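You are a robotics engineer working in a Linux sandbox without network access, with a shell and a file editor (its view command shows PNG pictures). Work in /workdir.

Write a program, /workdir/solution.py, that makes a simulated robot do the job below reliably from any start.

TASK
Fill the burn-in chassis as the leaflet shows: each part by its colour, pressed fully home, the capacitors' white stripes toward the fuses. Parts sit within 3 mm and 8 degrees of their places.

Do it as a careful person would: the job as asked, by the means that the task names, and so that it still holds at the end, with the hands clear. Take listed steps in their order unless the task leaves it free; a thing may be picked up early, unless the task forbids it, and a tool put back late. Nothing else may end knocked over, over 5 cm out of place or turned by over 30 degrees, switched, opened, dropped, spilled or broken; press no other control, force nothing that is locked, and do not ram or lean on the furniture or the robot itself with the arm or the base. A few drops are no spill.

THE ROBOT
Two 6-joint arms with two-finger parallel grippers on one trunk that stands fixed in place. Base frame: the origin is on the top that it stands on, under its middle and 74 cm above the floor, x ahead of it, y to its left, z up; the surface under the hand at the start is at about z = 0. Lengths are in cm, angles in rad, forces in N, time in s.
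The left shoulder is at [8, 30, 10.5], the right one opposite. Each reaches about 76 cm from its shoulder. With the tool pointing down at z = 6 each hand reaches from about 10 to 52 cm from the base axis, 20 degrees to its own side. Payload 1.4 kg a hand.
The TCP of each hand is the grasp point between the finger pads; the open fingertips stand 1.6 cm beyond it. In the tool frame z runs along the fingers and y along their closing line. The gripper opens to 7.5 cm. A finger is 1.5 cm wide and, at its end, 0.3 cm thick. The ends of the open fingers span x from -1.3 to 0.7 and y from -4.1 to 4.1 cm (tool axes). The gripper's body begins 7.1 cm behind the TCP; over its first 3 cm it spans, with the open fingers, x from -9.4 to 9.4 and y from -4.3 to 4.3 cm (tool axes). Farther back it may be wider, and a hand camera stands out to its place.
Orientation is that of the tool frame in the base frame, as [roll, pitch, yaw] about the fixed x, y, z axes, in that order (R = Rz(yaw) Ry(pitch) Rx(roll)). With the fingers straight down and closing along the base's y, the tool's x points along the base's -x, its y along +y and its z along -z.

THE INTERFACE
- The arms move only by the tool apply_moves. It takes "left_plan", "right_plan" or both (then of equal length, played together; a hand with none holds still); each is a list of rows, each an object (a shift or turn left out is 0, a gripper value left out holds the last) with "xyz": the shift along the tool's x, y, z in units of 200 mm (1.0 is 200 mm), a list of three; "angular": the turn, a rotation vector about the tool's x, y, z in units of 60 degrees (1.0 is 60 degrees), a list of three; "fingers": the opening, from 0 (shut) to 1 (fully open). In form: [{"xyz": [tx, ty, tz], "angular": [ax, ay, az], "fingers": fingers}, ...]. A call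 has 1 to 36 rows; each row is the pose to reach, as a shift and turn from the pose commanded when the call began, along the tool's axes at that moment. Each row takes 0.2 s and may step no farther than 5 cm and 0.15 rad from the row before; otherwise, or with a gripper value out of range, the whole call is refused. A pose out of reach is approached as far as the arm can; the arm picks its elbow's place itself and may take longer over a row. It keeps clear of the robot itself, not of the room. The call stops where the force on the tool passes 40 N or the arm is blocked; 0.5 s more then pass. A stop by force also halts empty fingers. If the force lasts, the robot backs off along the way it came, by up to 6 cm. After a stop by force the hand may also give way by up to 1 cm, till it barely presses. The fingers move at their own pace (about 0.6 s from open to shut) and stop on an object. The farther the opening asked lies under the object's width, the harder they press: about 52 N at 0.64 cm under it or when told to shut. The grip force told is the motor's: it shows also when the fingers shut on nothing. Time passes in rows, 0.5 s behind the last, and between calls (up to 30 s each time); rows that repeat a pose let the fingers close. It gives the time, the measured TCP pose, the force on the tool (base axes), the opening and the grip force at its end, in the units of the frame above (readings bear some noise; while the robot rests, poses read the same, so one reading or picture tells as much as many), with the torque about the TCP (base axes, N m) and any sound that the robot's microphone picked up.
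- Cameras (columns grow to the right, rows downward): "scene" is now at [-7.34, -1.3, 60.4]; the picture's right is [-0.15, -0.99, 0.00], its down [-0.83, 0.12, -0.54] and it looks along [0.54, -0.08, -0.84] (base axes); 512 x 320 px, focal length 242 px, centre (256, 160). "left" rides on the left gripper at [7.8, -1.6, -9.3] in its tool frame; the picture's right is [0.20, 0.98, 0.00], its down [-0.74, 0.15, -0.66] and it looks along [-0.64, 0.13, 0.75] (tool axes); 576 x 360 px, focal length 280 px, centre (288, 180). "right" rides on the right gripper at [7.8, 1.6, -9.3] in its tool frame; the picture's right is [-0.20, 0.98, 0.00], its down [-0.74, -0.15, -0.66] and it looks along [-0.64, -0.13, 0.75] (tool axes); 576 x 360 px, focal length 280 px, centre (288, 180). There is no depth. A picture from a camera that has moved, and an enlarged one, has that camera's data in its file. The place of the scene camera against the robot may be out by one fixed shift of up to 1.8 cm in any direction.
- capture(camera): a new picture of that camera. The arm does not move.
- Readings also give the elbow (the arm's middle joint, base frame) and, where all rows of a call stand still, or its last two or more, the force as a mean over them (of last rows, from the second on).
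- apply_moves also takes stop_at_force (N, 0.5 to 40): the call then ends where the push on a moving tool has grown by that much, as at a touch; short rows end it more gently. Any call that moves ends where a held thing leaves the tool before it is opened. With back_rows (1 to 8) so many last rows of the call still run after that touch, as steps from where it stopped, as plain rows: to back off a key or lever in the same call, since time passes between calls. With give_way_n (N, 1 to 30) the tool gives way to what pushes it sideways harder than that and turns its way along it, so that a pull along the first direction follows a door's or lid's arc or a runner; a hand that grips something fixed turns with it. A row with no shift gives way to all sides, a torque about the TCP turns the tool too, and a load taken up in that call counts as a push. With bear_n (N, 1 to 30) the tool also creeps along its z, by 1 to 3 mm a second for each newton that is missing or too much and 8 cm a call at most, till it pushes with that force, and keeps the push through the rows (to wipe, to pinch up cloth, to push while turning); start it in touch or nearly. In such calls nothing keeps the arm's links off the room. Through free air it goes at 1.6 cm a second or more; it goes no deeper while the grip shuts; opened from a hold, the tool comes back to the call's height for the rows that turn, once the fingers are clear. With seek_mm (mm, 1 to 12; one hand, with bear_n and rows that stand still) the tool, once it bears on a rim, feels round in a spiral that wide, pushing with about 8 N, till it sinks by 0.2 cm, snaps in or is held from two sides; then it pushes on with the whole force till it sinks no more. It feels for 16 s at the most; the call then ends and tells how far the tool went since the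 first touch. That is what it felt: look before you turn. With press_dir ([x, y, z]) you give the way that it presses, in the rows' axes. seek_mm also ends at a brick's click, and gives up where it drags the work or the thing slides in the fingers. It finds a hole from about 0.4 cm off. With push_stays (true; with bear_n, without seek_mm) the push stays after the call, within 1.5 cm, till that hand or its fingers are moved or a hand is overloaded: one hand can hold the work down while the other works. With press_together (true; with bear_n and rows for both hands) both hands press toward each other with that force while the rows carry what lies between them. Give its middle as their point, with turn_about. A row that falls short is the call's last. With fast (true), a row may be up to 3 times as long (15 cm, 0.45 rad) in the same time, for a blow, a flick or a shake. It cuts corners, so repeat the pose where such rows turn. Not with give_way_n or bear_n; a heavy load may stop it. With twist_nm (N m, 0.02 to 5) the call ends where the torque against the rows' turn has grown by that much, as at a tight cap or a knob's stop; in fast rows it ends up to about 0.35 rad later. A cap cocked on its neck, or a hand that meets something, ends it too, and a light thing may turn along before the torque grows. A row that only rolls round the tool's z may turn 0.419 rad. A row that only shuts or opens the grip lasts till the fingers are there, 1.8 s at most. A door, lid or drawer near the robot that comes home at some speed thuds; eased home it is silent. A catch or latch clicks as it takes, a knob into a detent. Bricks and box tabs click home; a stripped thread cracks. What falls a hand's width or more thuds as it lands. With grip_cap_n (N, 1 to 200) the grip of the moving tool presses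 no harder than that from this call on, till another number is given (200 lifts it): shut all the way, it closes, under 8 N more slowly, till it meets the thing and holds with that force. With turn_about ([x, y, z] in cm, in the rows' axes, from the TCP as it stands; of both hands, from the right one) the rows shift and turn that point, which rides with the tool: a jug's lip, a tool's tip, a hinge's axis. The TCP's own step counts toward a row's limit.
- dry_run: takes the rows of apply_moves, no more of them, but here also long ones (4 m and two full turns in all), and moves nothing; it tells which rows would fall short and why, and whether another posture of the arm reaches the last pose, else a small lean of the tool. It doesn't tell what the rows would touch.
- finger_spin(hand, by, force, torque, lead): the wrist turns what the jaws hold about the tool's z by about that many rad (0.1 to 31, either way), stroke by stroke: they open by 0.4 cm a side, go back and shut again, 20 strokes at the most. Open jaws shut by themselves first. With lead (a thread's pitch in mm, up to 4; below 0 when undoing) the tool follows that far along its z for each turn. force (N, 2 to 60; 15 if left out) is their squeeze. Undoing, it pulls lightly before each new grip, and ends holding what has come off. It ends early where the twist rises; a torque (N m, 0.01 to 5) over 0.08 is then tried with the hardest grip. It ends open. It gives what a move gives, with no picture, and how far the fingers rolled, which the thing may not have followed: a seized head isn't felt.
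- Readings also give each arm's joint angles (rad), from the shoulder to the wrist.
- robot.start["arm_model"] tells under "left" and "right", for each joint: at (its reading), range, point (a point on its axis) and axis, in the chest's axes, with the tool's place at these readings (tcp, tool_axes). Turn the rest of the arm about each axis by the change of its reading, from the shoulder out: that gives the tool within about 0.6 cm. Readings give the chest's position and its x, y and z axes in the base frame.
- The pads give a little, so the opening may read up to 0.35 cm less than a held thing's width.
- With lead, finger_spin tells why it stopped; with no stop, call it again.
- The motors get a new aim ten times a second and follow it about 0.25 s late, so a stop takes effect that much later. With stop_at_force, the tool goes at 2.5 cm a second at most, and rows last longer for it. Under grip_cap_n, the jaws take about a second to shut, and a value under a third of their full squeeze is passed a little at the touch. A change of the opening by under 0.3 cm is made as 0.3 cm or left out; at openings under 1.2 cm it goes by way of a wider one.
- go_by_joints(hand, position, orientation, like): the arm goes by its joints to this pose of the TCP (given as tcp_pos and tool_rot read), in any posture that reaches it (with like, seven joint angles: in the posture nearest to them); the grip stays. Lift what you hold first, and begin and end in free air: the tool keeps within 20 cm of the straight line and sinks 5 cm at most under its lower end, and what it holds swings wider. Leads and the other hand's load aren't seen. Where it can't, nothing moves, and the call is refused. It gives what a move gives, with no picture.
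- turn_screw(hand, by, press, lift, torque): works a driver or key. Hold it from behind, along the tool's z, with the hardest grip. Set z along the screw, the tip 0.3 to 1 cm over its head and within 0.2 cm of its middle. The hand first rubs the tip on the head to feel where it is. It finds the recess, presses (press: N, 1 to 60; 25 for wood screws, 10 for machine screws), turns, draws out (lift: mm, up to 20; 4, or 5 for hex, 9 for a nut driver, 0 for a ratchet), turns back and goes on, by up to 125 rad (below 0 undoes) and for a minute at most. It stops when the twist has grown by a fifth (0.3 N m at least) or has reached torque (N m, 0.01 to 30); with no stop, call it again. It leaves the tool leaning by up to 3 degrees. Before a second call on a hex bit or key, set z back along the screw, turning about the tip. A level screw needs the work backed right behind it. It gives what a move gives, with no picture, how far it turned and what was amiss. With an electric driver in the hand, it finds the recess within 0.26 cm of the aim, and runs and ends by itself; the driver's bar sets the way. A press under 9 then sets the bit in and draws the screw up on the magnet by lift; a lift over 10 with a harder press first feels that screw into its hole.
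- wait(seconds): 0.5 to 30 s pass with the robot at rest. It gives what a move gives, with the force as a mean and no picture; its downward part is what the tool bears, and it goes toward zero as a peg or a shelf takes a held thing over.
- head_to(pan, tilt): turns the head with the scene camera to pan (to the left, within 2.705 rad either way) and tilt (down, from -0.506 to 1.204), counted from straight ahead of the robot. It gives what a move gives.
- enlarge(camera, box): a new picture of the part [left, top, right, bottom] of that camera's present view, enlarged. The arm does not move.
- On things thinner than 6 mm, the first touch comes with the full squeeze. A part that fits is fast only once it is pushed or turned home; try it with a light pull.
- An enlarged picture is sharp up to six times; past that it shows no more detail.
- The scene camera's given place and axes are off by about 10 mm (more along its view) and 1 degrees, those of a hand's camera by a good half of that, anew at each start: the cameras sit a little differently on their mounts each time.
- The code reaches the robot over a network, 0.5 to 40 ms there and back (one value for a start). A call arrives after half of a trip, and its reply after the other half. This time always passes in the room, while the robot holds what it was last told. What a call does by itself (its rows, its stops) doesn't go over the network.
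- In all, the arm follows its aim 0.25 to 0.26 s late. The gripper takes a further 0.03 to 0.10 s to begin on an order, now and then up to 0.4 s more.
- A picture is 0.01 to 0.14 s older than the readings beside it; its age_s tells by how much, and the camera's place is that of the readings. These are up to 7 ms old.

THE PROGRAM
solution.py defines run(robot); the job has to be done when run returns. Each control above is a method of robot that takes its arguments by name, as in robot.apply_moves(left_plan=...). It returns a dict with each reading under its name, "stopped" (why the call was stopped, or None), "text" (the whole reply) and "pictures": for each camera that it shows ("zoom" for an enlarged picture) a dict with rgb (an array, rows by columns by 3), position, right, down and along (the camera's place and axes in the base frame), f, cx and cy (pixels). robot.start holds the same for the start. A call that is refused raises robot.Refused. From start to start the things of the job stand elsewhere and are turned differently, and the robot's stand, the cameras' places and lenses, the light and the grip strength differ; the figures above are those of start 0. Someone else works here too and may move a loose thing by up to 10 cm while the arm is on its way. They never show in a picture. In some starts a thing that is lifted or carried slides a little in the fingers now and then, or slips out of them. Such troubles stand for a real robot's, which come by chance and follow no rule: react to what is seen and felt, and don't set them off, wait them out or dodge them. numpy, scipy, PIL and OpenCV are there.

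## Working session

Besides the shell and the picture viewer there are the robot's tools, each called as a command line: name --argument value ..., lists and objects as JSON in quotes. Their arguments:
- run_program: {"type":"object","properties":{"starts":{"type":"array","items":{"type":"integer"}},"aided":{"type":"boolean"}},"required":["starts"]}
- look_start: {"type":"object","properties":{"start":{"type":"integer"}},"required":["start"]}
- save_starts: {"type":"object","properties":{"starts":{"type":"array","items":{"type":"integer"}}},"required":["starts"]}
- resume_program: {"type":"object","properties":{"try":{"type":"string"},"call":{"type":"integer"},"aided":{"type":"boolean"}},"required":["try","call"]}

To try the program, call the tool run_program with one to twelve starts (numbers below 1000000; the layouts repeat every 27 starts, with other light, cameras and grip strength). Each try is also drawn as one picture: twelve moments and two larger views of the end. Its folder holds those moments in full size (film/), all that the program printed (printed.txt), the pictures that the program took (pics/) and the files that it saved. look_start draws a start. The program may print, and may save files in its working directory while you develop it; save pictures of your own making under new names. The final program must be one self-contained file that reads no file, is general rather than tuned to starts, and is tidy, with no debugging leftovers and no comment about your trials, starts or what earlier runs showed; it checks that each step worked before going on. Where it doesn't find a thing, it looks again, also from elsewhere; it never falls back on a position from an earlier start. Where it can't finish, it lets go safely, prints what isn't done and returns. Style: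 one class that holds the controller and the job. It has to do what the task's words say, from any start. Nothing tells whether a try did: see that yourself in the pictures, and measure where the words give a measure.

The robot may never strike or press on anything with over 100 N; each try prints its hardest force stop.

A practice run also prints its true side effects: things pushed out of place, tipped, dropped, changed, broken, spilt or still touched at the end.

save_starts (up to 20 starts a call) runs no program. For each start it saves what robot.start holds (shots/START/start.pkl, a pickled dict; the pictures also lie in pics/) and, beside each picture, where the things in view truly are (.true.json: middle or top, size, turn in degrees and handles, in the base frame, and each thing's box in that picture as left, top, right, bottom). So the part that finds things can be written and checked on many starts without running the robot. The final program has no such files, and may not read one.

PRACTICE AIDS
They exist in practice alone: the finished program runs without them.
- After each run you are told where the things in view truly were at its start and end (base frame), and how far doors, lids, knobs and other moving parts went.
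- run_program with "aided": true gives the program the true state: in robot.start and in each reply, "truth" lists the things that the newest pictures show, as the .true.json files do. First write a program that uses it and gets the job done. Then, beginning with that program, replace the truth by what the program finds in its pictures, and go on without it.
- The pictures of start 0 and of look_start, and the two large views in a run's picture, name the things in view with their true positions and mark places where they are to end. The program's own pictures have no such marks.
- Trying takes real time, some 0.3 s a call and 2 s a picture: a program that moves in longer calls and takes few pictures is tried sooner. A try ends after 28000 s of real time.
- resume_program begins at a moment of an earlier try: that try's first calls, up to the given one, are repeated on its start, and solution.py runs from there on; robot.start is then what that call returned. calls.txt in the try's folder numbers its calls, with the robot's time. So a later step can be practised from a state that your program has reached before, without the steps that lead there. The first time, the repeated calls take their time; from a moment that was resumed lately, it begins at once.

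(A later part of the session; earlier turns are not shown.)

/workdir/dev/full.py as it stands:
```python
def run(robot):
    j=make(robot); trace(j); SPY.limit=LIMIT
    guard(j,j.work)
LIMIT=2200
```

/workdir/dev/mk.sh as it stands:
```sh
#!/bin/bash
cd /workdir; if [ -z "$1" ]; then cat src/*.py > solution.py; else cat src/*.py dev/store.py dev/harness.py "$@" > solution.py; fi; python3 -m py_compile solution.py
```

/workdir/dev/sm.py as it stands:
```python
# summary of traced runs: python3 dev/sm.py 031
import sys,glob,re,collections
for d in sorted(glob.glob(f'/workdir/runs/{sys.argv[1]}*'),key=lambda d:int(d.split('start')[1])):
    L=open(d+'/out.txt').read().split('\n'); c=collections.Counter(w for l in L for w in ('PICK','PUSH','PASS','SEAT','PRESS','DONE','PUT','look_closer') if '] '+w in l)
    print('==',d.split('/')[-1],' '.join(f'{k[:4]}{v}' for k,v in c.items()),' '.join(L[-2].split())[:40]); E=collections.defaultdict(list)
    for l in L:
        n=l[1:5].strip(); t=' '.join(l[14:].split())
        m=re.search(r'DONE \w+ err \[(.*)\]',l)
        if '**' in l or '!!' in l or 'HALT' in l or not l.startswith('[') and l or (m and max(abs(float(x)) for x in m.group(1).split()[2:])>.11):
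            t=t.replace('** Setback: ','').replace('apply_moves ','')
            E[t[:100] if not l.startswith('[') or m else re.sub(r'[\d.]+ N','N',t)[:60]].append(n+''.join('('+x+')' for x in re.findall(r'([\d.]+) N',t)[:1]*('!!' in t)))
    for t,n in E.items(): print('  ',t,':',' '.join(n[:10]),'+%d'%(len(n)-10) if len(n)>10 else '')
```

View /tmp/a.png

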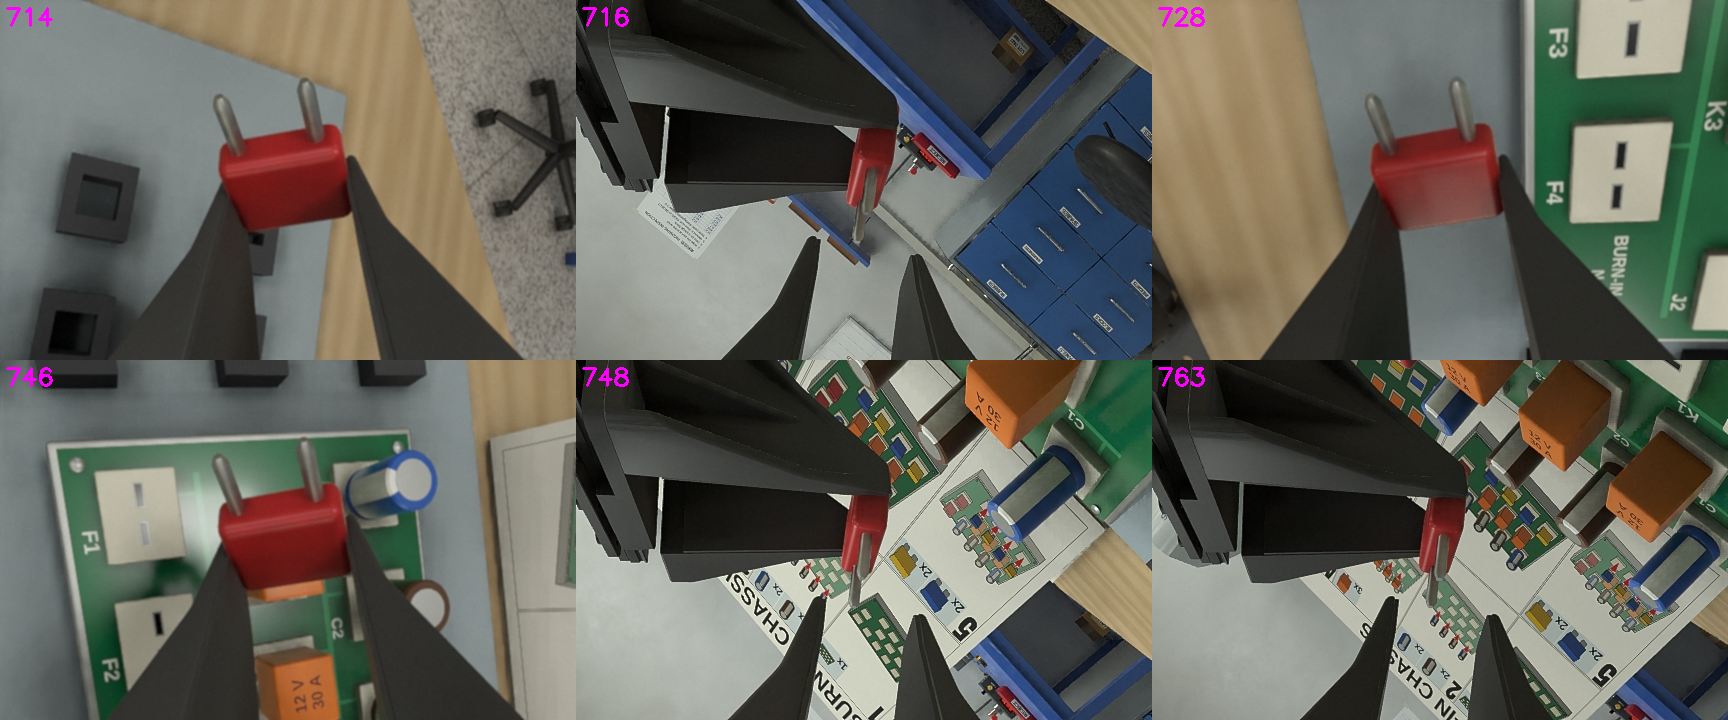

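```bash
cd /workdir; cat > solution.py <<'EOF'
def run(robot):
    print(robot.start['left_width'], robot.start['right_width'])
    for c in ('left','right'):
        robot.enlarge(camera=c, box=[144,130,432,310])
    robot.enlarge(camera='scene', box=[160,140,352,260])
EOF
```

```text
(no output)
```

resume_program --try "039_start71" --call 722

```text
start 71: the program ran to its end; ended at 1004 s after 3 calls; force stops 1, the hardest at 40 N; side effects: burn link7 is still touched; picture: runs/044_start71/film.png
truly, at the start (base frame, cm): blue plug-in capacitor middle [45.6, 6.0, 3.1], turned -125.0 degrees; brown plug-in capacitor middle [39.3, 16.1, 2.1], turned -139.0 degrees; brown plug-in capacitor middle [50.0, -34.9, 2.0], turned -9.0 degrees; blue plug-in capacitor middle [42.1, -42.3, 2.1], turned 164.0 degrees; orange plug-in relay middle [38.5, 3.0, 3.6], turned -90.0 degrees; orange plug-in relay middle [45.9, 19.2, 2.1], turned -90.0 degrees; orange plug-in relay middle [50.6, -18.9, 2.1], turned -12.0 degrees; red shorting link middle [47.4, -50.3, 1.4], turned -22.0 degrees; red shorting link middle [30.5, -41.5, 3.1], turned -90.0 degrees; yellow blade fuse middle [30.5, -35.0, 3.1], turned -90.0 degrees; blue blade fuse middle [24.6, 7.1, 1.3], turned -179.0 degrees; yellow blade fuse middle [30.5, 9.5, 3.1], turned -90.0 degrees; blue blade fuse middle [21.1, 4.1, 1.3], turned 172.0 degrees; burn-in chassis middle [37.5, -16.0, 2.5], turned -90.0 degrees; burn-in kit board middle [36.5, -16.0, 1.3], turned -90.0 degrees; burn-in leaflet middle [63.5, -23.0, 13.3], turned -90.0 degrees
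truly, at the end (base frame, cm): blue plug-in capacitor middle [42.7, -21.4, 5.8], turned -90.0 degrees; brown plug-in capacitor middle [42.7, -10.6, 5.8], turned -90.0 degrees; brown plug-in capacitor middle [42.7, -16.0, 5.8], turned -90.0 degrees; blue plug-in capacitor middle [42.7, -5.2, 5.8], turned -90.0 degrees; orange plug-in relay middle [37.3, -7.9, 5.2], turned -90.0 degrees; orange plug-in relay middle [37.3, -13.3, 5.2], turned 90.0 degrees; orange plug-in relay middle [37.3, -18.7, 5.2], turned 90.0 degrees; red shorting link middle [43.2, 8.1, 17.3], turned 15.0 degrees; red shorting link middle [42.7, -26.8, 4.7], turned 90.0 degrees; yellow blade fuse middle [30.5, -35.0, 3.1], turned -90.0 degrees; blue blade fuse middle [24.6, 7.1, 1.3], turned -179.0 degrees; yellow blade fuse middle [30.5, 9.5, 3.1], turned -90.0 degrees; blue blade fuse middle [21.1, 4.0, 1.3], turned 172.0 degrees; burn-in chassis middle [37.5, -16.0, 2.5], turned -90.0 degrees; burn-in kit board middle [36.5, -16.0, 1.3], turned -90.0 degrees; burn-in leaflet middle [63.5, -23.0, 13.3], turned -90.0 degrees
0.26 3.01
```

```bash
cd /workdir; dev/mk.sh; cat runs/044_start71/printed.txt; python3 - <<'EOF'
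import glob,cv2,numpy as np
f=sorted(glob.glob('/workdir/runs/044_start71/pics/*.png'),key=lambda f:int(f.split('/')[-1].split('_')[0]))[-3:]
cv2.imwrite('/tmp/a.png',np.hstack([cv2.resize(cv2.imread(x),(576,360)) for x in f]))
EOF
```

```text
0.26 3.01
```

View /tmp/a.png

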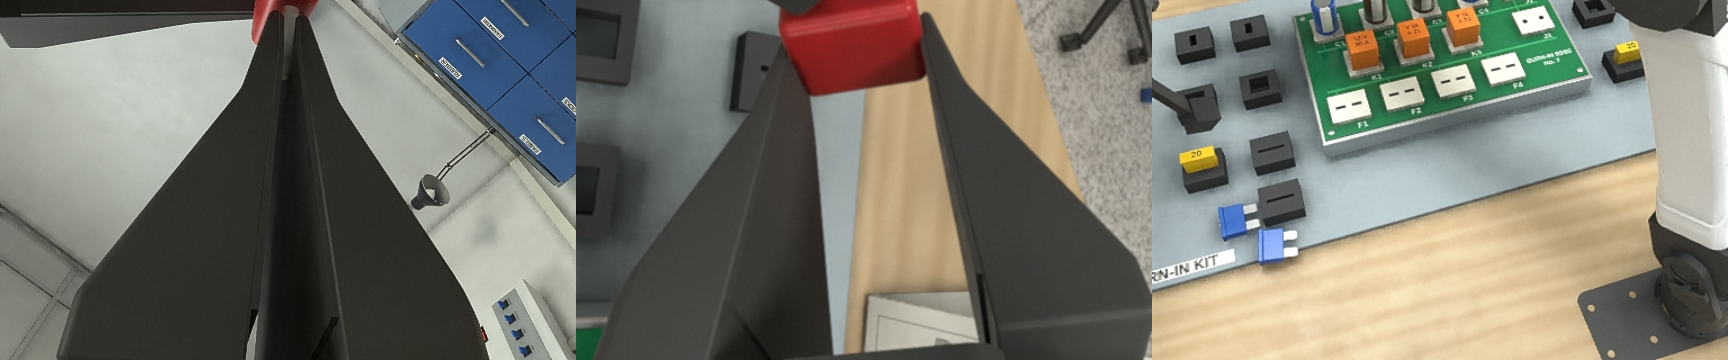

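```bash
cd /workdir; sed -i 's/LIMIT=2200/LIMIT=2400/' dev/full.py; dev/mk.sh dev/trace.py dev/full.py; cp -r src /tmp/src_045; df -h /workdir | tail -1; du -sh runs
```

```text
/dev/vda        252G   15G   68G  18% /
12G	runs
```

run_program --starts '[116,126,127,128,129,130,132,134,108,120,109,110]' --aided true

```text
start 116: the program ran to its end; ended at 2126 s after 1664 calls; force stops 1, the hardest at 40 N; side effects: none; picture: runs/045_start116/film.png
truly, at the start (base frame, cm): blue plug-in capacitor middle [49.4, 5.5, 2.1], turned -161.0 degrees; brown plug-in capacitor middle [60.9, 10.1, 1.3], turned -37.0 degrees; brown plug-in capacitor middle [44.4, -37.8, 2.0], turned -90.0 degrees; blue plug-in capacitor middle [41.8, -41.7, 2.0], turned 165.0 degrees; orange plug-in relay middle [50.3, -2.5, 2.1], turned -73.0 degrees; orange plug-in relay middle [45.8, 19.4, 2.1], turned -26.0 degrees; orange plug-in relay middle [37.6, -31.9, 3.3], turned 12.0 degrees; red shorting link middle [50.9, -45.2, 1.4], turned -65.0 degrees; red shorting link middle [30.5, -41.5, 3.1], turned -90.0 degrees; yellow blade fuse middle [30.5, -35.0, 3.1], turned -90.0 degrees; blue blade fuse middle [30.2, 14.2, 1.3], turned -7.0 degrees; yellow blade fuse middle [30.7, 19.0, 1.3], turned -112.0 degrees; blue blade fuse middle [21.4, 7.9, 1.3], turned 43.0 degrees; burn-in chassis middle [37.5, -16.0, 2.5], turned -90.0 degrees; burn-in kit board middle [36.5, -16.0, 1.3], turned -90.0 degrees; burn-in leaflet middle [63.5, -23.0, 13.3], turned -90.0 degrees
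truly, at the end (base frame, cm): blue plug-in capacitor middle [42.7, -5.2, 5.8], turned -90.0 degrees; brown plug-in capacitor middle [42.8, -10.6, 5.8], turned -90.0 degrees; brown plug-in capacitor middle [42.7, -16.0, 5.8], turned -90.0 degrees; blue plug-in capacitor middle [42.7, -21.4, 5.8], turned -90.0 degrees; orange plug-in relay middle [37.3, -18.7, 5.2], turned 90.0 degrees; orange plug-in relay middle [37.3, -13.3, 5.2], turned 90.0 degrees; orange plug-in relay middle [37.3, -7.9, 5.2], turned -91.0 degrees; red shorting link middle [37.3, -26.8, 4.7], turned -90.0 degrees; red shorting link middle [42.7, -26.8, 4.7], turned 90.0 degrees; yellow blade fuse middle [32.1, -5.3, 4.7], turned -90.0 degrees; blue blade fuse middle [32.1, -21.5, 4.7], turned -90.0 degrees; yellow blade fuse middle [32.1, -16.1, 4.7], turned -90.0 degrees; blue blade fuse middle [32.1, -10.7, 4.7], turned -90.0 degrees

start 126: the program ran to its end; ended at 1750 s after 1373 calls; force stops 0; side effects: none; picture: runs/045_start126/film.png
truly, at the start (base frame, cm): blue plug-in capacitor middle [46.5, 8.0, 4.2], turned -90.0 degrees; brown plug-in capacitor middle [50.8, 12.5, 2.0], turned -47.0 degrees; brown plug-in capacitor middle [46.5, -30.0, 4.2], turned 0.0 degrees; blue plug-in capacitor middle [41.2, -44.5, 2.1], turned 89.0 degrees; orange plug-in relay middle [50.9, 3.6, 2.1], turned 94.0 degrees; orange plug-in relay middle [36.5, 21.7, 2.1], turned 25.0 degrees; orange plug-in relay middle [42.0, -32.7, 2.1], turned -112.0 degrees; red shorting link middle [45.3, -41.0, 1.4], turned 48.0 degrees; red shorting link middle [37.5, -38.4, 3.1], turned -18.0 degrees; yellow blade fuse middle [30.5, -30.0, 3.1], turned -90.0 degrees; blue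 blade fuse middle [23.6, 4.1, 1.3], turned -94.0 degrees; yellow blade fuse middle [26.9, 13.3, 1.3], turned -94.0 degrees; blue blade fuse middle [18.4, 14.4, 0.5], turned -4.0 degrees; burn-in chassis middle [37.5, -11.0, 2.5], turned -90.0 degrees; burn-in kit board middle [36.5, -11.0, 1.3], turned -90.0 degrees; burn-in leaflet middle [63.5, -18.0, 13.3], turned -90.0 degrees
truly, at the end (base frame, cm): blue plug-in capacitor middle [42.7, -0.3, 5.8], turned -90.0 degrees; brown plug-in capacitor middle [42.6, -11.1, 5.8], turned -90.0 degrees; brown plug-in capacitor middle [42.7, -5.7, 5.8], turned -90.0 degrees; blue plug-in capacitor middle [42.6, -16.5, 5.8], turned -90.0 degrees; orange plug-in relay middle [37.3, -13.7, 5.2], turned -89.0 degrees; orange plug-in relay middle [37.3, -2.9, 5.2], turned 90.0 degrees; orange plug-in relay middle [37.3, -8.3, 5.2], turned -90.0 degrees; red shorting link middle [37.3, -21.8, 4.7], turned 90.0 degrees; red shorting link middle [42.7, -21.9, 4.7], turned 90.0 degrees; yellow blade fuse middle [32.1, -0.3, 4.7], turned 90.0 degrees; blue blade fuse middle [32.1, -5.6, 4.7], turned -90.0 degrees; yellow blade fuse middle [32.1, -11.1, 4.7], turned 90.0 degrees; blue blade fuse middle [32.0, -16.5, 4.7], turned 90.0 degrees

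start 127: the program ran to its end; ended at 1770 s after 1231 calls; force stops 0; side effects: none; picture: runs/045_start127/film.png
truly, at the start (base frame, cm): blue plug-in capacitor middle [51.1, 4.8, 2.0], turned -74.0 degrees; brown plug-in capacitor middle [38.5, 9.2, 4.2], turned 34.0 degrees; brown plug-in capacitor middle [50.2, -34.0, 2.4], turned 0.0 degrees; blue plug-in capacitor middle [43.4, -48.7, 2.1], turned -156.0 degrees; orange plug-in relay middle [49.7, -3.8, 2.1], turned -167.0 degrees; orange plug-in relay middle [37.5, 16.7, 2.1], turned -48.0 degrees; orange plug-in relay middle [41.8, -34.5, 2.1], turned 0.0 degrees; red shorting link middle [35.3, -33.0, 1.4], turned 176.0 degrees; red shorting link middle [30.5, -41.5, 3.1], turned -90.0 degrees; yellow blade fuse middle [30.5, -35.0, 3.1], turned -90.0 degrees; blue blade fuse middle [26.9, 6.4, 1.3], turned -15.0 degrees; yellow blade fuse middle [22.9, 10.8, 1.3], turned -111.0 degrees; blue blade fuse middle [19.1, -2.0, 0.8], turned 137.0 degrees; burn-in chassis middle [37.5, -16.0, 2.5], turned -90.0 degrees; burn-in kit board middle [36.5, -16.0, 1.3], turned -90.0 degrees; burn-in leaflet middle [63.5, -23.0, 13.3], turned -90.0 degrees
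truly, at the end (base frame, cm): blue plug-in capacitor middle [42.7, -21.4, 5.8], turned -90.0 degrees; brown plug-in capacitor middle [42.7, -10.6, 5.8], turned -90.0 degrees; brown plug-in capacitor middle [42.7, -16.0, 5.8], turned -90.0 degrees; blue plug-in capacitor middle [42.7, -5.2, 5.8], turned -90.0 degrees; orange plug-in relay middle [37.3, -13.3, 5.2], turned 90.0 degrees; orange plug-in relay middle [37.3, -7.9, 5.2], turned 90.0 degrees; orange plug-in relay middle [37.3, -18.7, 5.2], turned 90.0 degrees; red shorting link middle [37.3, -26.8, 4.7], turned 90.0 degrees; red shorting link middle [42.7, -26.8, 4.7], turned 90.0 degrees; yellow blade fuse middle [32.1, -5.3, 4.7], turned -90.0 degrees; blue blade fuse middle [32.1, -21.5, 4.7], turned 90.0 degrees; yellow blade fuse middle [32.1, -16.1, 4.7], turned 90.0 degrees; blue blade fuse middle [32.1, -10.7, 4.7], turned 90.0 degrees

start 128: the program ran to its end; ended at 2197 s after 1433 calls; force stops 2, the hardest at 40 N; side effects: none; picture: runs/045_start128/film.png
truly, at the start (base frame, cm): blue plug-in capacitor middle [49.3, 3.6, 2.1], turned -43.0 degrees; brown plug-in capacitor middle [43.7, 16.3, 2.4], turned -154.0 degrees; brown plug-in capacitor middle [46.5, -25.0, 4.2], turned 0.0 degrees; blue plug-in capacitor middle [48.7, -36.9, 2.1], turned -130.0 degrees; orange plug-in relay middle [50.3, -3.2, 2.1], turned 13.0 degrees; orange plug-in relay middle [50.7, 16.5, 2.1], turned -179.0 degrees; orange plug-in relay middle [50.3, -15.4, 2.1], turned 106.0 degrees; red shorting link middle [42.2, -36.2, 1.4], turned 145.0 degrees; red shorting link middle [35.1, -35.9, 1.4], turned -98.0 degrees; yellow blade fuse middle [30.5, -25.0, 3.1], turned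 -90.0 degrees; blue blade fuse middle [30.5, 13.0, 3.1], turned -90.0 degrees; yellow blade fuse middle [30.5, 19.5, 3.1], turned -90.0 degrees; blue blade fuse middle [21.3, 8.3, 1.3], turned 112.0 degrees; burn-in chassis middle [37.5, -6.0, 2.5], turned -90.0 degrees; burn-in kit board middle [36.5, -6.0, 1.3], turned -90.0 degrees; burn-in leaflet middle [63.5, -13.0, 13.3], turned -90.0 degrees
truly, at the end (base frame, cm): blue plug-in capacitor middle [43.7, -10.7, 5.8], turned -91.0 degrees; brown plug-in capacitor middle [43.9, -5.3, 5.8], turned -91.0 degrees; brown plug-in capacitor middle [44.0, 0.1, 5.9], turned -91.0 degrees; blue plug-in capacitor middle [44.2, 5.5, 5.8], turned -91.0 degrees; orange plug-in relay middle [38.4, -7.9, 5.2], turned 88.0 degrees; orange plug-in relay middle [38.7, 2.9, 5.2], turned 88.0 degrees; orange plug-in relay middle [38.6, -2.5, 5.2], turned 89.0 degrees; red shorting link middle [43.6, -16.1, 4.7], turned 89.0 degrees; red shorting link middle [38.2, -16.0, 4.7], turned 88.0 degrees; yellow blade fuse middle [33.3, -5.0, 4.7], turned -91.0 degrees; blue blade fuse middle [33.4, 0.4, 4.7], turned -91.0 degrees; yellow blade fuse middle [33.6, 5.8, 4.7], turned -91.0 degrees; blue blade fuse middle [33.2, -10.4, 4.7], turned -91.0 degrees; burn-in chassis middle [38.7, -5.2, 2.5], turned -91.0 degrees; burn-in kit board middle [36.5, -6.0, 1.3], turned -90.0 degrees

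start 129: the program ran to its end; ended at 1653 s after 1183 calls; force stops 0; side effects: none; picture: runs/045_start129/film.png
truly, at the start (base frame, cm): blue plug-in capacitor middle [42.8, 9.7, 2.1], turned 136.0 degrees; brown plug-in capacitor middle [45.1, 17.8, 2.2], turned 175.0 degrees; brown plug-in capacitor middle [49.1, -21.3, 2.1], turned -173.0 degrees; blue plug-in capacitor middle [42.6, -36.1, 2.1], turned 150.0 degrees; orange plug-in relay middle [38.5, 8.0, 3.6], turned -90.0 degrees; orange plug-in relay middle [35.9, 20.3, 2.1], turned 66.0 degrees; orange plug-in relay middle [50.2, -28.8, 2.1], turned -174.0 degrees; red shorting link middle [50.4, -34.1, 1.4], turned -70.0 degrees; red shorting link middle [36.8, -42.8, 1.4], turned 121.0 degrees; yellow blade fuse middle [30.5, -30.0, 3.1], turned -90.0 degrees; blue blade fuse middle [31.7, 10.0, 3.1], turned -11.0 degrees; yellow blade fuse middle [30.5, 19.4, 1.3], turned 145.0 degrees; blue blade fuse middle [15.9, 1.5, 0.5], turned 172.0 degrees; burn-in chassis middle [37.5, -11.0, 2.5], turned -90.0 degrees; burn-in kit board middle [36.5, -11.0, 1.3], turned -90.0 degrees; burn-in leaflet middle [63.5, -18.0, 13.3], turned -90.0 degrees
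truly, at the end (base frame, cm): blue plug-in capacitor middle [43.4, -0.6, 5.8], turned -98.0 degrees; brown plug-in capacitor middle [42.7, -6.0, 5.8], turned -98.0 degrees; brown plug-in capacitor middle [41.9, -11.3, 5.8], turned -98.0 degrees; blue plug-in capacitor middle [41.2, -16.7, 5.8], turned -98.0 degrees; orange plug-in relay middle [37.7, -2.6, 5.2], turned -98.0 degrees; orange plug-in relay middle [36.9, -7.9, 5.2], turned 82.0 degrees; orange plug-in relay middle [36.2, -13.3, 5.2], turned 83.0 degrees; red shorting link middle [35.1, -21.3, 4.7], turned 83.0 degrees; red shorting link middle [40.4, -22.0, 4.7], turned 83.0 degrees; yellow blade fuse middle [32.9, 0.8, 4.7], turned 82.0 degrees; blue blade fuse middle [30.7, -15.3, 4.7], turned 82.0 degrees; yellow blade fuse middle [31.4, -9.9, 4.7], turned 82.0 degrees; blue blade fuse middle [32.1, -4.5, 4.7], turned -98.0 degrees

start 130: the program ran to its end; ended at 1659 s after 1302 calls; force stops 0; side effects: none; picture: runs/045_start130/film.png
truly, at the start (base frame, cm): blue plug-in capacitor middle [46.5, 3.0, 4.2], turned -90.0 degrees; brown plug-in capacitor middle [40.4, 14.6, 2.1], turned 118.0 degrees; brown plug-in capacitor middle [42.7, -35.7, 2.0], turned 171.0 degrees; blue plug-in capacitor middle [49.9, -39.3, 2.1], turned 16.0 degrees; orange plug-in relay middle [42.6, 5.9, 2.1], turned -179.0 degrees; orange plug-in relay middle [36.0, 18.7, 2.1], turned 143.0 degrees; orange plug-in relay middle [35.3, -37.6, 2.1], turned -169.0 degrees; red shorting link middle [46.5, -46.7, 1.4], turned 136.0 degrees; red shorting link middle [30.5, -41.5, 3.1], turned -90.0 degrees; yellow blade fuse middle [30.5, -35.0, 3.1], turned -90.0 degrees; blue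 blade fuse middle [26.5, 7.6, 1.3], turned 169.0 degrees; yellow blade fuse middle [25.0, 17.1, 1.3], turned -23.0 degrees; blue blade fuse middle [19.6, -1.0, 1.0], turned -29.0 degrees; burn-in chassis middle [37.5, -16.0, 2.5], turned -90.0 degrees; burn-in kit board middle [36.5, -16.0, 1.3], turned -90.0 degrees; burn-in leaflet middle [63.5, -23.0, 13.3], turned -90.0 degrees
truly, at the end (base frame, cm): blue plug-in capacitor middle [42.7, -5.2, 5.8], turned -90.0 degrees; brown plug-in capacitor middle [42.7, -10.6, 5.8], turned -90.0 degrees; brown plug-in capacitor middle [42.7, -16.0, 5.8], turned -90.0 degrees; blue plug-in capacitor middle [42.7, -21.4, 5.8], turned -90.0 degrees; orange plug-in relay middle [37.3, -13.3, 5.2], turned 90.0 degrees; orange plug-in relay middle [37.3, -7.9, 5.2], turned 89.0 degrees; orange plug-in relay middle [37.3, -18.7, 5.2], turned 90.0 degrees; red shorting link middle [37.3, -26.8, 4.7], turned -89.0 degrees; red shorting link middle [42.7, -26.8, 4.7], turned 91.0 degrees; yellow blade fuse middle [32.1, -5.2, 4.7], turned -90.0 degrees; blue blade fuse middle [32.1, -21.4, 4.7], turned 90.0 degrees; yellow blade fuse middle [32.1, -16.1, 4.7], turned 90.0 degrees; blue blade fuse middle [32.1, -10.6, 4.7], turned -90.0 degrees

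start 132: the program ran to its end; ended at 2154 s after 1457 calls; force stops 0; side effects: none; picture: runs/045_start132/film.png
truly, at the start (base frame, cm): blue plug-in capacitor middle [46.5, 3.0, 4.2], turned -90.0 degrees; brown plug-in capacitor middle [41.0, 14.1, 2.1], turned 178.0 degrees; brown plug-in capacitor middle [53.2, -32.6, 1.9], turned -180.0 degrees; blue plug-in capacitor middle [49.7, -42.4, 2.0], turned 156.0 degrees; orange plug-in relay middle [55.5, 6.4, 1.3], turned 78.0 degrees; orange plug-in relay middle [51.1, 8.0, 2.1], turned 11.0 degrees; orange plug-in relay middle [42.8, -34.0, 2.1], turned -1.0 degrees; red shorting link middle [37.6, -46.0, 1.4], turned 142.0 degrees; red shorting link middle [30.5, -41.5, 3.1], turned -90.0 degrees; yellow blade fuse middle [30.5, -35.0, 3.1], turned -90.0 degrees; blue blade fuse middle [30.4, 6.3, 2.0], turned -1.0 degrees; yellow blade fuse middle [31.3, 14.0, 1.3], turned -178.0 degrees; blue blade fuse middle [11.9, 5.6, 0.5], turned 102.0 degrees
truly, at the end (base frame, cm): blue plug-in capacitor middle [42.8, -5.3, 5.8], turned -90.0 degrees; brown plug-in capacitor middle [42.8, -10.7, 5.8], turned -90.0 degrees; brown plug-in capacitor middle [42.8, -16.1, 5.8], turned -90.0 degrees; blue plug-in capacitor middle [42.7, -21.5, 5.8], turned -90.0 degrees; orange plug-in relay middle [37.4, -8.0, 5.2], turned 90.0 degrees; orange plug-in relay middle [37.4, -13.4, 5.2], turned -90.0 degrees; orange plug-in relay middle [37.4, -18.8, 5.2], turned -90.0 degrees; red shorting link middle [37.4, -26.9, 4.7], turned -90.0 degrees; red shorting link middle [42.8, -26.9, 4.7], turned -90.0 degrees; yellow blade fuse middle [32.2, -5.3, 4.7], turned -90.0 degrees; blue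 blade fuse middle [32.2, -10.6, 4.7], turned 90.0 degrees; yellow blade fuse middle [32.2, -16.0, 4.7], turned -90.0 degrees; blue blade fuse middle [32.2, -21.5, 4.7], turned 90.0 degrees

start 134: the program ran to its end; ended at 86 s after 68 calls; force stops 0; side effects: none; picture: runs/045_start134/film.png
truly, at the start (base frame, cm): blue plug-in capacitor middle [51.9, 8.3, 2.0], turned 40.0 degrees; brown plug-in capacitor middle [43.1, 13.1, 2.1], turned 171.0 degrees; brown plug-in capacitor middle [50.4, -25.1, 2.1], turned 136.0 degrees; blue plug-in capacitor middle [48.7, -39.4, 2.0], turned 84.0 degrees; orange plug-in relay middle [49.5, -15.3, 2.1], turned -51.0 degrees; orange plug-in relay middle [45.2, 18.0, 2.1], turned 71.0 degrees; orange plug-in relay middle [38.5, -30.0, 3.6], turned -90.0 degrees; red shorting link middle [51.0, -44.2, 1.4], turned 50.0 degrees; red shorting link middle [36.6, -40.8, 1.4], turned -98.0 degrees; yellow blade fuse middle [30.5, -30.0, 3.1], turned -90.0 degrees; blue blade fuse middle [30.5, 8.0, 3.1], turned -90.0 degrees; yellow blade fuse middle [26.8, 19.1, 1.3], turned 32.0 degrees; blue blade fuse middle [23.6, 4.5, 1.3], turned -77.0 degrees; burn-in chassis middle [37.5, -11.0, 2.5], turned -90.0 degrees; burn-in kit board middle [36.5, -11.0, 1.3], turned -90.0 degrees; burn-in leaflet middle [63.5, -18.0, 13.3], turned -90.0 degrees
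truly, at the end (base frame, cm): blue plug-in capacitor middle [51.9, 8.3, 2.0], turned 40.0 degrees; brown plug-in capacitor middle [43.1, 13.1, 2.1], turned 171.0 degrees; brown plug-in capacitor middle [50.4, -25.1, 2.1], turned 136.0 degrees; blue plug-in capacitor middle [48.7, -39.4, 2.0], turned 84.0 degrees; orange plug-in relay middle [49.5, -15.3, 2.1], turned -51.0 degrees; orange plug-in relay middle [45.2, 18.0, 2.1], turned 71.0 degrees; orange plug-in relay middle [38.5, -30.0, 3.6], turned -90.0 degrees; red shorting link middle [51.0, -44.2, 1.4], turned 50.0 degrees; yellow blade fuse middle [30.5, -30.0, 3.1], turned -90.0 degrees; blue blade fuse middle [30.5, 8.0, 3.1], turned -90.0 degrees; yellow blade fuse middle [26.8, 19.1, 1.3], turned 32.0 degrees; blue blade fuse middle [23.6, 4.5, 1.3], turned -77.0 degrees; burn-in chassis middle [37.5, -11.0, 2.5], turned -90.0 degrees; burn-in kit board middle [36.5, -11.0, 1.3], turned -90.0 degrees

start 108: the program ran to its end; ended at 1450 s after 1058 calls; force stops 0; side effects: none; picture: runs/045_start108/film.png
truly, at the start (base frame, cm): blue plug-in capacitor middle [41.9, 12.6, 2.1], turned 155.0 degrees; brown plug-in capacitor middle [42.6, 25.7, 2.1], turned 135.0 degrees; brown plug-in capacitor middle [43.1, -26.2, 2.1], turned 7.0 degrees; blue plug-in capacitor middle [43.0, -36.1, 2.1], turned 147.0 degrees; orange plug-in relay middle [38.5, 13.0, 3.6], turned -90.0 degrees; orange plug-in relay middle [51.0, 20.1, 2.1], turned -89.0 degrees; orange plug-in relay middle [38.5, -25.0, 3.6], turned -90.0 degrees; red shorting link middle [53.5, -37.7, 1.2], turned 73.0 degrees; red shorting link middle [30.5, -31.5, 3.1], turned -90.0 degrees; yellow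 blade fuse middle [30.5, -25.0, 3.1], turned -90.0 degrees; blue blade fuse middle [32.0, 9.8, 2.0], turned -179.0 degrees; yellow blade fuse middle [31.3, 26.7, 1.3], turned -123.0 degrees; blue blade fuse middle [26.9, 21.0, 1.3], turned 152.0 degrees; burn-in chassis middle [37.5, -6.0, 2.5], turned -90.0 degrees; burn-in kit board middle [36.5, -6.0, 1.3], turned -90.0 degrees; burn-in leaflet middle [63.5, -13.0, 13.3], turned -90.0 degrees
truly, at the end (base frame, cm): blue plug-in capacitor middle [42.7, -11.4, 5.8], turned -90.0 degrees; brown plug-in capacitor middle [42.7, -0.6, 5.8], turned -90.0 degrees; brown plug-in capacitor middle [42.7, -6.0, 5.8], turned -90.0 degrees; blue plug-in capacitor middle [42.7, 4.8, 5.8], turned -90.0 degrees; orange plug-in relay middle [37.3, 2.1, 5.2], turned -89.0 degrees; orange plug-in relay middle [37.3, -8.7, 5.2], turned -91.0 degrees; orange plug-in relay middle [37.3, -3.3, 5.2], turned -90.0 degrees; red shorting link middle [37.3, -16.8, 4.7], turned 90.0 degrees; red shorting link middle [42.7, -16.8, 4.7], turned -90.0 degrees; yellow blade fuse middle [32.1, 4.8, 4.7], turned -90.0 degrees; blue blade fuse middle [32.1, -0.6, 4.7], turned 90.0 degrees; yellow blade fuse middle [32.1, -6.0, 4.7], turned 90.0 degrees; blue blade fuse middle [32.1, -11.4, 4.7], turned -90.0 degrees; burn-in chassis middle [37.5, -6.0, 2.5], turned -90.0 degrees; burn-in kit board middle [36.5, -6.0, 1.3], turned -90.0 degrees

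start 120: the program ran to its end; ended at 1734 s after 1258 calls; force stops 0; side effects: none; picture: runs/045_start120/film.png
truly, at the start (base frame, cm): blue plug-in capacitor middle [41.5, 1.7, 2.1], turned 178.0 degrees; brown plug-in capacitor middle [45.4, 12.8, 2.1], turned -104.0 degrees; brown plug-in capacitor middle [50.8, -29.2, 2.1], turned 155.0 degrees; blue plug-in capacitor middle [48.3, -44.4, 2.1], turned -89.0 degrees; orange plug-in relay middle [56.3, 1.9, 1.3], turned -88.0 degrees; orange plug-in relay middle [38.7, 18.4, 2.1], turned -143.0 degrees; orange plug-in relay middle [38.5, -35.0, 3.6], turned -90.0 degrees; red shorting link middle [33.9, -35.2, 1.4], turned 175.0 degrees; red shorting link middle [36.2, -50.2, 1.4], turned 104.0 degrees; yellow blade fuse middle [30.5, -35.0, 3.1], turned -90.0 degrees; blue blade fuse middle [24.3, -2.1, 1.3], turned -104.0 degrees; yellow blade fuse middle [23.7, 8.8, 1.3], turned -29.0 degrees; blue blade fuse middle [18.8, 4.2, 0.7], turned 103.0 degrees; burn-in chassis middle [37.5, -16.0, 2.5], turned -90.0 degrees; burn-in kit board middle [36.5, -16.0, 1.3], turned -90.0 degrees; burn-in leaflet middle [63.5, -23.0, 13.3], turned -90.0 degrees
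truly, at the end (base frame, cm): blue plug-in capacitor middle [42.7, -21.4, 5.8], turned -90.0 degrees; brown plug-in capacitor middle [42.7, -16.0, 5.8], turned -90.0 degrees; brown plug-in capacitor middle [42.7, -10.6, 5.8], turned -90.0 degrees; blue plug-in capacitor middle [42.7, -5.2, 5.8], turned -90.0 degrees; orange plug-in relay middle [37.3, -18.7, 5.2], turned 90.0 degrees; orange plug-in relay middle [37.3, -13.3, 5.2], turned -90.0 degrees; orange plug-in relay middle [37.3, -7.9, 5.2], turned -90.0 degrees; red shorting link middle [37.3, -26.8, 4.7], turned -90.0 degrees; red shorting link middle [42.7, -26.8, 4.7], turned 89.0 degrees; yellow blade fuse middle [32.1, -5.2, 4.7], turned -90.0 degrees; blue blade fuse middle [32.1, -10.6, 4.7], turned -90.0 degrees; yellow blade fuse middle [32.1, -16.0, 4.7], turned 90.0 degrees; blue blade fuse middle [32.1, -21.4, 4.7], turned 90.0 degrees

start 109: the program ran to its end; ended at 1627 s after 1211 calls; force stops 0; side effects: none; picture: runs/045_start109/film.png
truly, at the start (base frame, cm): blue plug-in capacitor middle [42.1, 3.1, 2.1], turned 7.0 degrees; brown plug-in capacitor middle [42.4, 10.4, 2.1], turned -159.0 degrees; brown plug-in capacitor middle [46.1, -31.8, 2.0], turned 100.0 degrees; blue plug-in capacitor middle [46.5, -41.0, 4.2], turned -90.0 degrees; orange plug-in relay middle [54.4, 6.5, 1.3], turned 12.0 degrees; orange plug-in relay middle [39.9, 14.8, 2.1], turned -167.0 degrees; orange plug-in relay middle [38.5, -35.0, 3.6], turned -90.0 degrees; red shorting link middle [52.6, -53.1, 1.1], turned -114.0 degrees; red shorting link middle [35.8, -45.5, 1.4], turned 13.0 degrees; yellow blade fuse middle [30.5, -35.0, 3.1], turned -90.0 degrees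; blue blade fuse middle [30.5, 3.0, 3.1], turned -90.0 degrees; yellow blade fuse middle [25.4, 12.8, 1.3], turned -145.0 degrees; blue blade fuse middle [18.7, -2.2, 0.8], turned 171.0 degrees; burn-in chassis middle [37.5, -16.0, 2.5], turned -90.0 degrees; burn-in kit board middle [36.5, -16.0, 1.3], turned -90.0 degrees; burn-in leaflet middle [63.5, -23.0, 13.3], turned -90.0 degrees
truly, at the end (base frame, cm): blue plug-in capacitor middle [42.7, -21.4, 5.8], turned -90.0 degrees; brown plug-in capacitor middle [42.7, -10.6, 5.8], turned -90.0 degrees; brown plug-in capacitor middle [42.7, -16.0, 5.8], turned -90.0 degrees; blue plug-in capacitor middle [42.7, -5.2, 5.8], turned -90.0 degrees; orange plug-in relay middle [37.3, -18.7, 5.2], turned -90.0 degrees; orange plug-in relay middle [37.3, -13.3, 5.2], turned 90.0 degrees; orange plug-in relay middle [37.3, -7.9, 5.2], turned -90.0 degrees; red shorting link middle [37.3, -26.8, 4.7], turned -90.0 degrees; red shorting link middle [42.7, -26.8, 4.7], turned -90.0 degrees; yellow blade fuse middle [32.1, -5.2, 4.7], turned 90.0 degrees; blue blade fuse middle [32.1, -10.6, 4.7], turned -90.0 degrees; yellow blade fuse middle [32.1, -16.0, 4.7], turned 90.0 degrees; blue blade fuse middle [32.1, -21.4, 4.7], turned 90.0 degrees

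start 110: the program ran to its end; ended at 1724 s after 1335 calls; force stops 1, the hardest at 40 N; side effects: none; picture: runs/045_start110/film.png
truly, at the start (base frame, cm): blue plug-in capacitor middle [54.3, 11.7, 1.3], turned -76.0 degrees; brown plug-in capacitor middle [56.0, 21.4, 1.2], turned -14.0 degrees; brown plug-in capacitor middle [50.4, -25.9, 2.0], turned -35.0 degrees; blue plug-in capacitor middle [41.4, -29.7, 2.0], turned -168.0 degrees; orange plug-in relay middle [50.5, 2.7, 2.1], turned -36.0 degrees; orange plug-in relay middle [37.8, 28.0, 2.1], turned 14.0 degrees; orange plug-in relay middle [50.2, -20.4, 2.1], turned 143.0 degrees; red shorting link middle [47.2, -35.3, 1.4], turned 4.0 degrees; red shorting link middle [35.5, -36.6, 1.4], turned -95.0 degrees; yellow blade fuse middle [30.5, -25.0, 3.1], turned -90.0 degrees; blue blade fuse middle [30.5, 13.0, 3.1], turned -90.0 degrees; yellow blade fuse middle [30.4, 26.8, 1.3], turned -27.0 degrees; blue blade fuse middle [24.7, 17.5, 1.3], turned 13.0 degrees; burn-in chassis middle [37.5, -6.0, 2.5], turned -90.0 degrees; burn-in kit board middle [36.5, -6.0, 1.3], turned -90.0 degrees; burn-in leaflet middle [63.5, -13.0, 13.3], turned -90.0 degrees
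truly, at the end (base frame, cm): blue plug-in capacitor middle [42.7, 4.8, 5.8], turned -90.0 degrees; brown plug-in capacitor middle [42.7, -0.6, 5.8], turned -90.0 degrees; brown plug-in capacitor middle [42.8, -6.0, 5.8], turned -90.0 degrees; blue plug-in capacitor middle [42.7, -11.4, 5.8], turned -90.0 degrees; orange plug-in relay middle [37.3, -8.7, 5.2], turned 90.0 degrees; orange plug-in relay middle [37.3, 2.1, 5.2], turned 91.0 degrees; orange plug-in relay middle [37.3, -3.3, 5.2], turned 89.0 degrees; red shorting link middle [42.7, -16.8, 4.7], turned 90.0 degrees; red shorting link middle [37.3, -16.8, 4.7], turned 90.0 degrees; yellow blade fuse middle [32.1, 4.8, 4.7], turned -90.0 degrees; blue blade fuse middle [32.1, -0.6, 4.7], turned -90.0 degrees; yellow blade fuse middle [32.1, -6.0, 4.7], turned -90.0 degrees; blue blade fuse middle [32.1, -11.4, 4.7], turned 90.0 degrees; burn-in chassis middle [37.5, -6.0, 2.5], turned -90.0 degrees; burn-in kit board middle [36.5, -6.0, 1.3], turned -90.0 degrees
```

```bash
cd /workdir; dev/mk.sh; python3 dev/sm.py 045 | cut -c1-200
```

```text
== 045_start108 PICK17 PASS11 SEAT14 PRES14 DONE13 PUSH2 PUT1 [1058 1449.1] cpu 87
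   !! stopped in row 18 (right hand): the held thing left the t : 445 
   stopped in row 18 (right hand): the held thing left the tool : 447 
   no grip was found that seats the part : 637 
   a part is no longer where it was : 647 
   the grip on the part is too weak : 985 
   ** All parts are home. : 1058 
== 045_start109 PICK15 SEAT13 PRES14 DONE13 PASS16 PUSH3 PUT1 [1211 1626.2] cpu 100
   no grip was found that seats the part : 325 
   the part does not lie as it seemed to : 402 
   the part does not go home : 841 
   ** All parts are home. : 1211 
== 045_start110 PICK16 PASS15 SEAT13 PRES14 DONE13 PUSH4 [1335 1723.7] cpu 115
   !! stopped in row 7 (right hand): the force on the tool pass : 201(40) 
   the part does not lie as it seemed to : 561 
   the fingers did not get round the part : 870 
   the grip on the part is too weak : 1258 
   ** All parts are home. : 1335 
== 045_start116 PUSH13 PICK20 PASS15 SEAT15 PRES15 DONE13 [1664 2125.3] cpu 185
   the part does not lie as it seemed to : 249 273 398 422 461 502 
   !! stopped in row 7 (right hand): the force on the tool pass : 376(40) 
   the fingers did not get round the part : 492 834 
   the fingers did not get behind the part : 514 543 
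   the part is not seen in the fingers : 915 1161 
   the sockets are not seen : 1326 
   ** All parts are home. : 1664 
== 045_start120 PICK17 PASS15 SEAT13 PRES13 DONE13 PUSH6 PUT1 [1258 1733.2] cpu 143
   the fingers did not close on the part : 326 
   no grip was found that seats the part : 383 
   the part does not lie as it seemed to : 581 590 
   the fingers did not get round the part : 811 
   ** All parts are home. : 1258 
== 045_start126 PICK16 SEAT14 PRES13 DONE13 PASS13 PUSH3 [1373 1749.9] cpu 99
   the part does not lie as it seemed to : 443 
   the fingers did not get round the part : 1076 1094 
   the pins do not find their holes : 1270 
   ** All parts are home. : 1373 
== 045_start127 PICK16 PASS19 SEAT13 PRES13 DONE13 PUT2 PUSH4 [1231 1769.7] cpu 107
   no grip was found that seats the part : 227 
   the fingers did not close on the part : 609 792 808 824 
   the fingers did not get round the part : 642 777 
   ** All parts are home. : 1231 
== 045_start128 PICK20 PASS15 SEAT13 PRES13 DONE13 PUSH17 PUT1 [1433 2195.9] cpu 304
   !! stopped in row 5 (right hand): the force on the tool pass : 234(40) 238(40) 
   stopped in row 5 (right hand): the force on the tool passed  : 236 240 
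   DONE C2 err [ 0.14 0.13 -0.16] : 258 
   the part has slid in the fingers : 348 
   the fingers did not close on the part : 601 
   a part is no longer where it was : 616 920 
   the part does not lie as it seemed to : 627 759 879 
   the fingers did not get behind the part : 907 
   !! None ["right hand out of reach, approached as far as the  : 908 
   the arm fell short : 910 
   no grip was found that seats the part : 1137 
   the part is not seen in the fingers : 1157 
   ** All parts are home. : 1433 
== 045_start129 PICK16 PASS19 SEAT13 PRES15 DONE13 PUSH2 [1183 1652.2] cpu 100
   !! stopped in row 10 (left hand): the held thing left the to : 460 
   stopped in row 10 (left hand): the held thing left the tool; : 462 
   the part does not lie as it seemed to : 551 
   the fingers did not get round the part : 595 609 622 
   a part is no longer where it was : 869 
   the grip on the part is too weak : 1106 
   ** All parts are home. : 1183 
== 045_start130 PICK13 SEAT13 PRES14 DONE13 PASS14 PUSH4 [1302 1658.4] cpu 96
   ** All parts are home. : 1302 
== 045_start132 PICK18 SEAT14 PRES14 DONE13 PASS18 PUSH5 [1457 2153.4] cpu 127
   the part does not lie as it seemed to : 307 573 
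   the part is not seen in the fingers : 417 
   the fingers did not get round the part : 601 
   the part is stuck : 941 1001 
   a part is no longer where it was : 1029 
   the part cannot be seated with this grip : 1206 
   ** All parts are home. : 1457 
== 045_start134  [ 66 86.2] cpu 9
   !! None ["right hand out of reach, approached as far as the  : 63 65 
   the arm fell short : 64 66 
   ** Not done: C1, C2, C3, C4, K1, K2, K3, J1, J2, F1, F2, F3, : 66 
```

```bash
cd /workdir && ls src && wc -l src/*.py && cat runs/045_start134/out.txt | tail -60
```

```text
00_head.py
10_geom.py
20_models.py
25_hand.py
30_vision.py
35_find.py
40_plan.py
50_ctl.py
55_cal.py
60_plan.py
70_job.py
90_run.py
    18 src/00_head.py
   190 src/10_geom.py
   209 src/20_models.py
   102 src/25_hand.py
   370 src/30_vision.py
   134 src/35_find.py
   182 src/40_plan.py
   258 src/50_ctl.py
   226 src/55_cal.py
   267 src/60_plan.py
   472 src/70_job.py
     4 src/90_run.py
  2432 total
[  30    9.5] survey 13
[  63   83.0]   !! apply_moves None ["right hand out of reach, approached as far as the arm can: row 25 (row 25: the arm can't take that pose from this posture; short by 1.1 cm and 0.052 r"]
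[  64   83.7] ** Setback: the arm fell short
[  65   85.5]   !! apply_moves None ["right hand out of reach, approached as far as the arm can: row 5 (row 5: the arm can't take that pose from this posture; short by 2.5 cm and 0.087 rad"]
[  66   86.2] ** Setback: the arm fell short
[  66   86.2] ** Not done: C1, C2, C3, C4, K1, K2, K3, J1, J2, F1, F2, F3, F4
[  66   86.2] cpu 9
```

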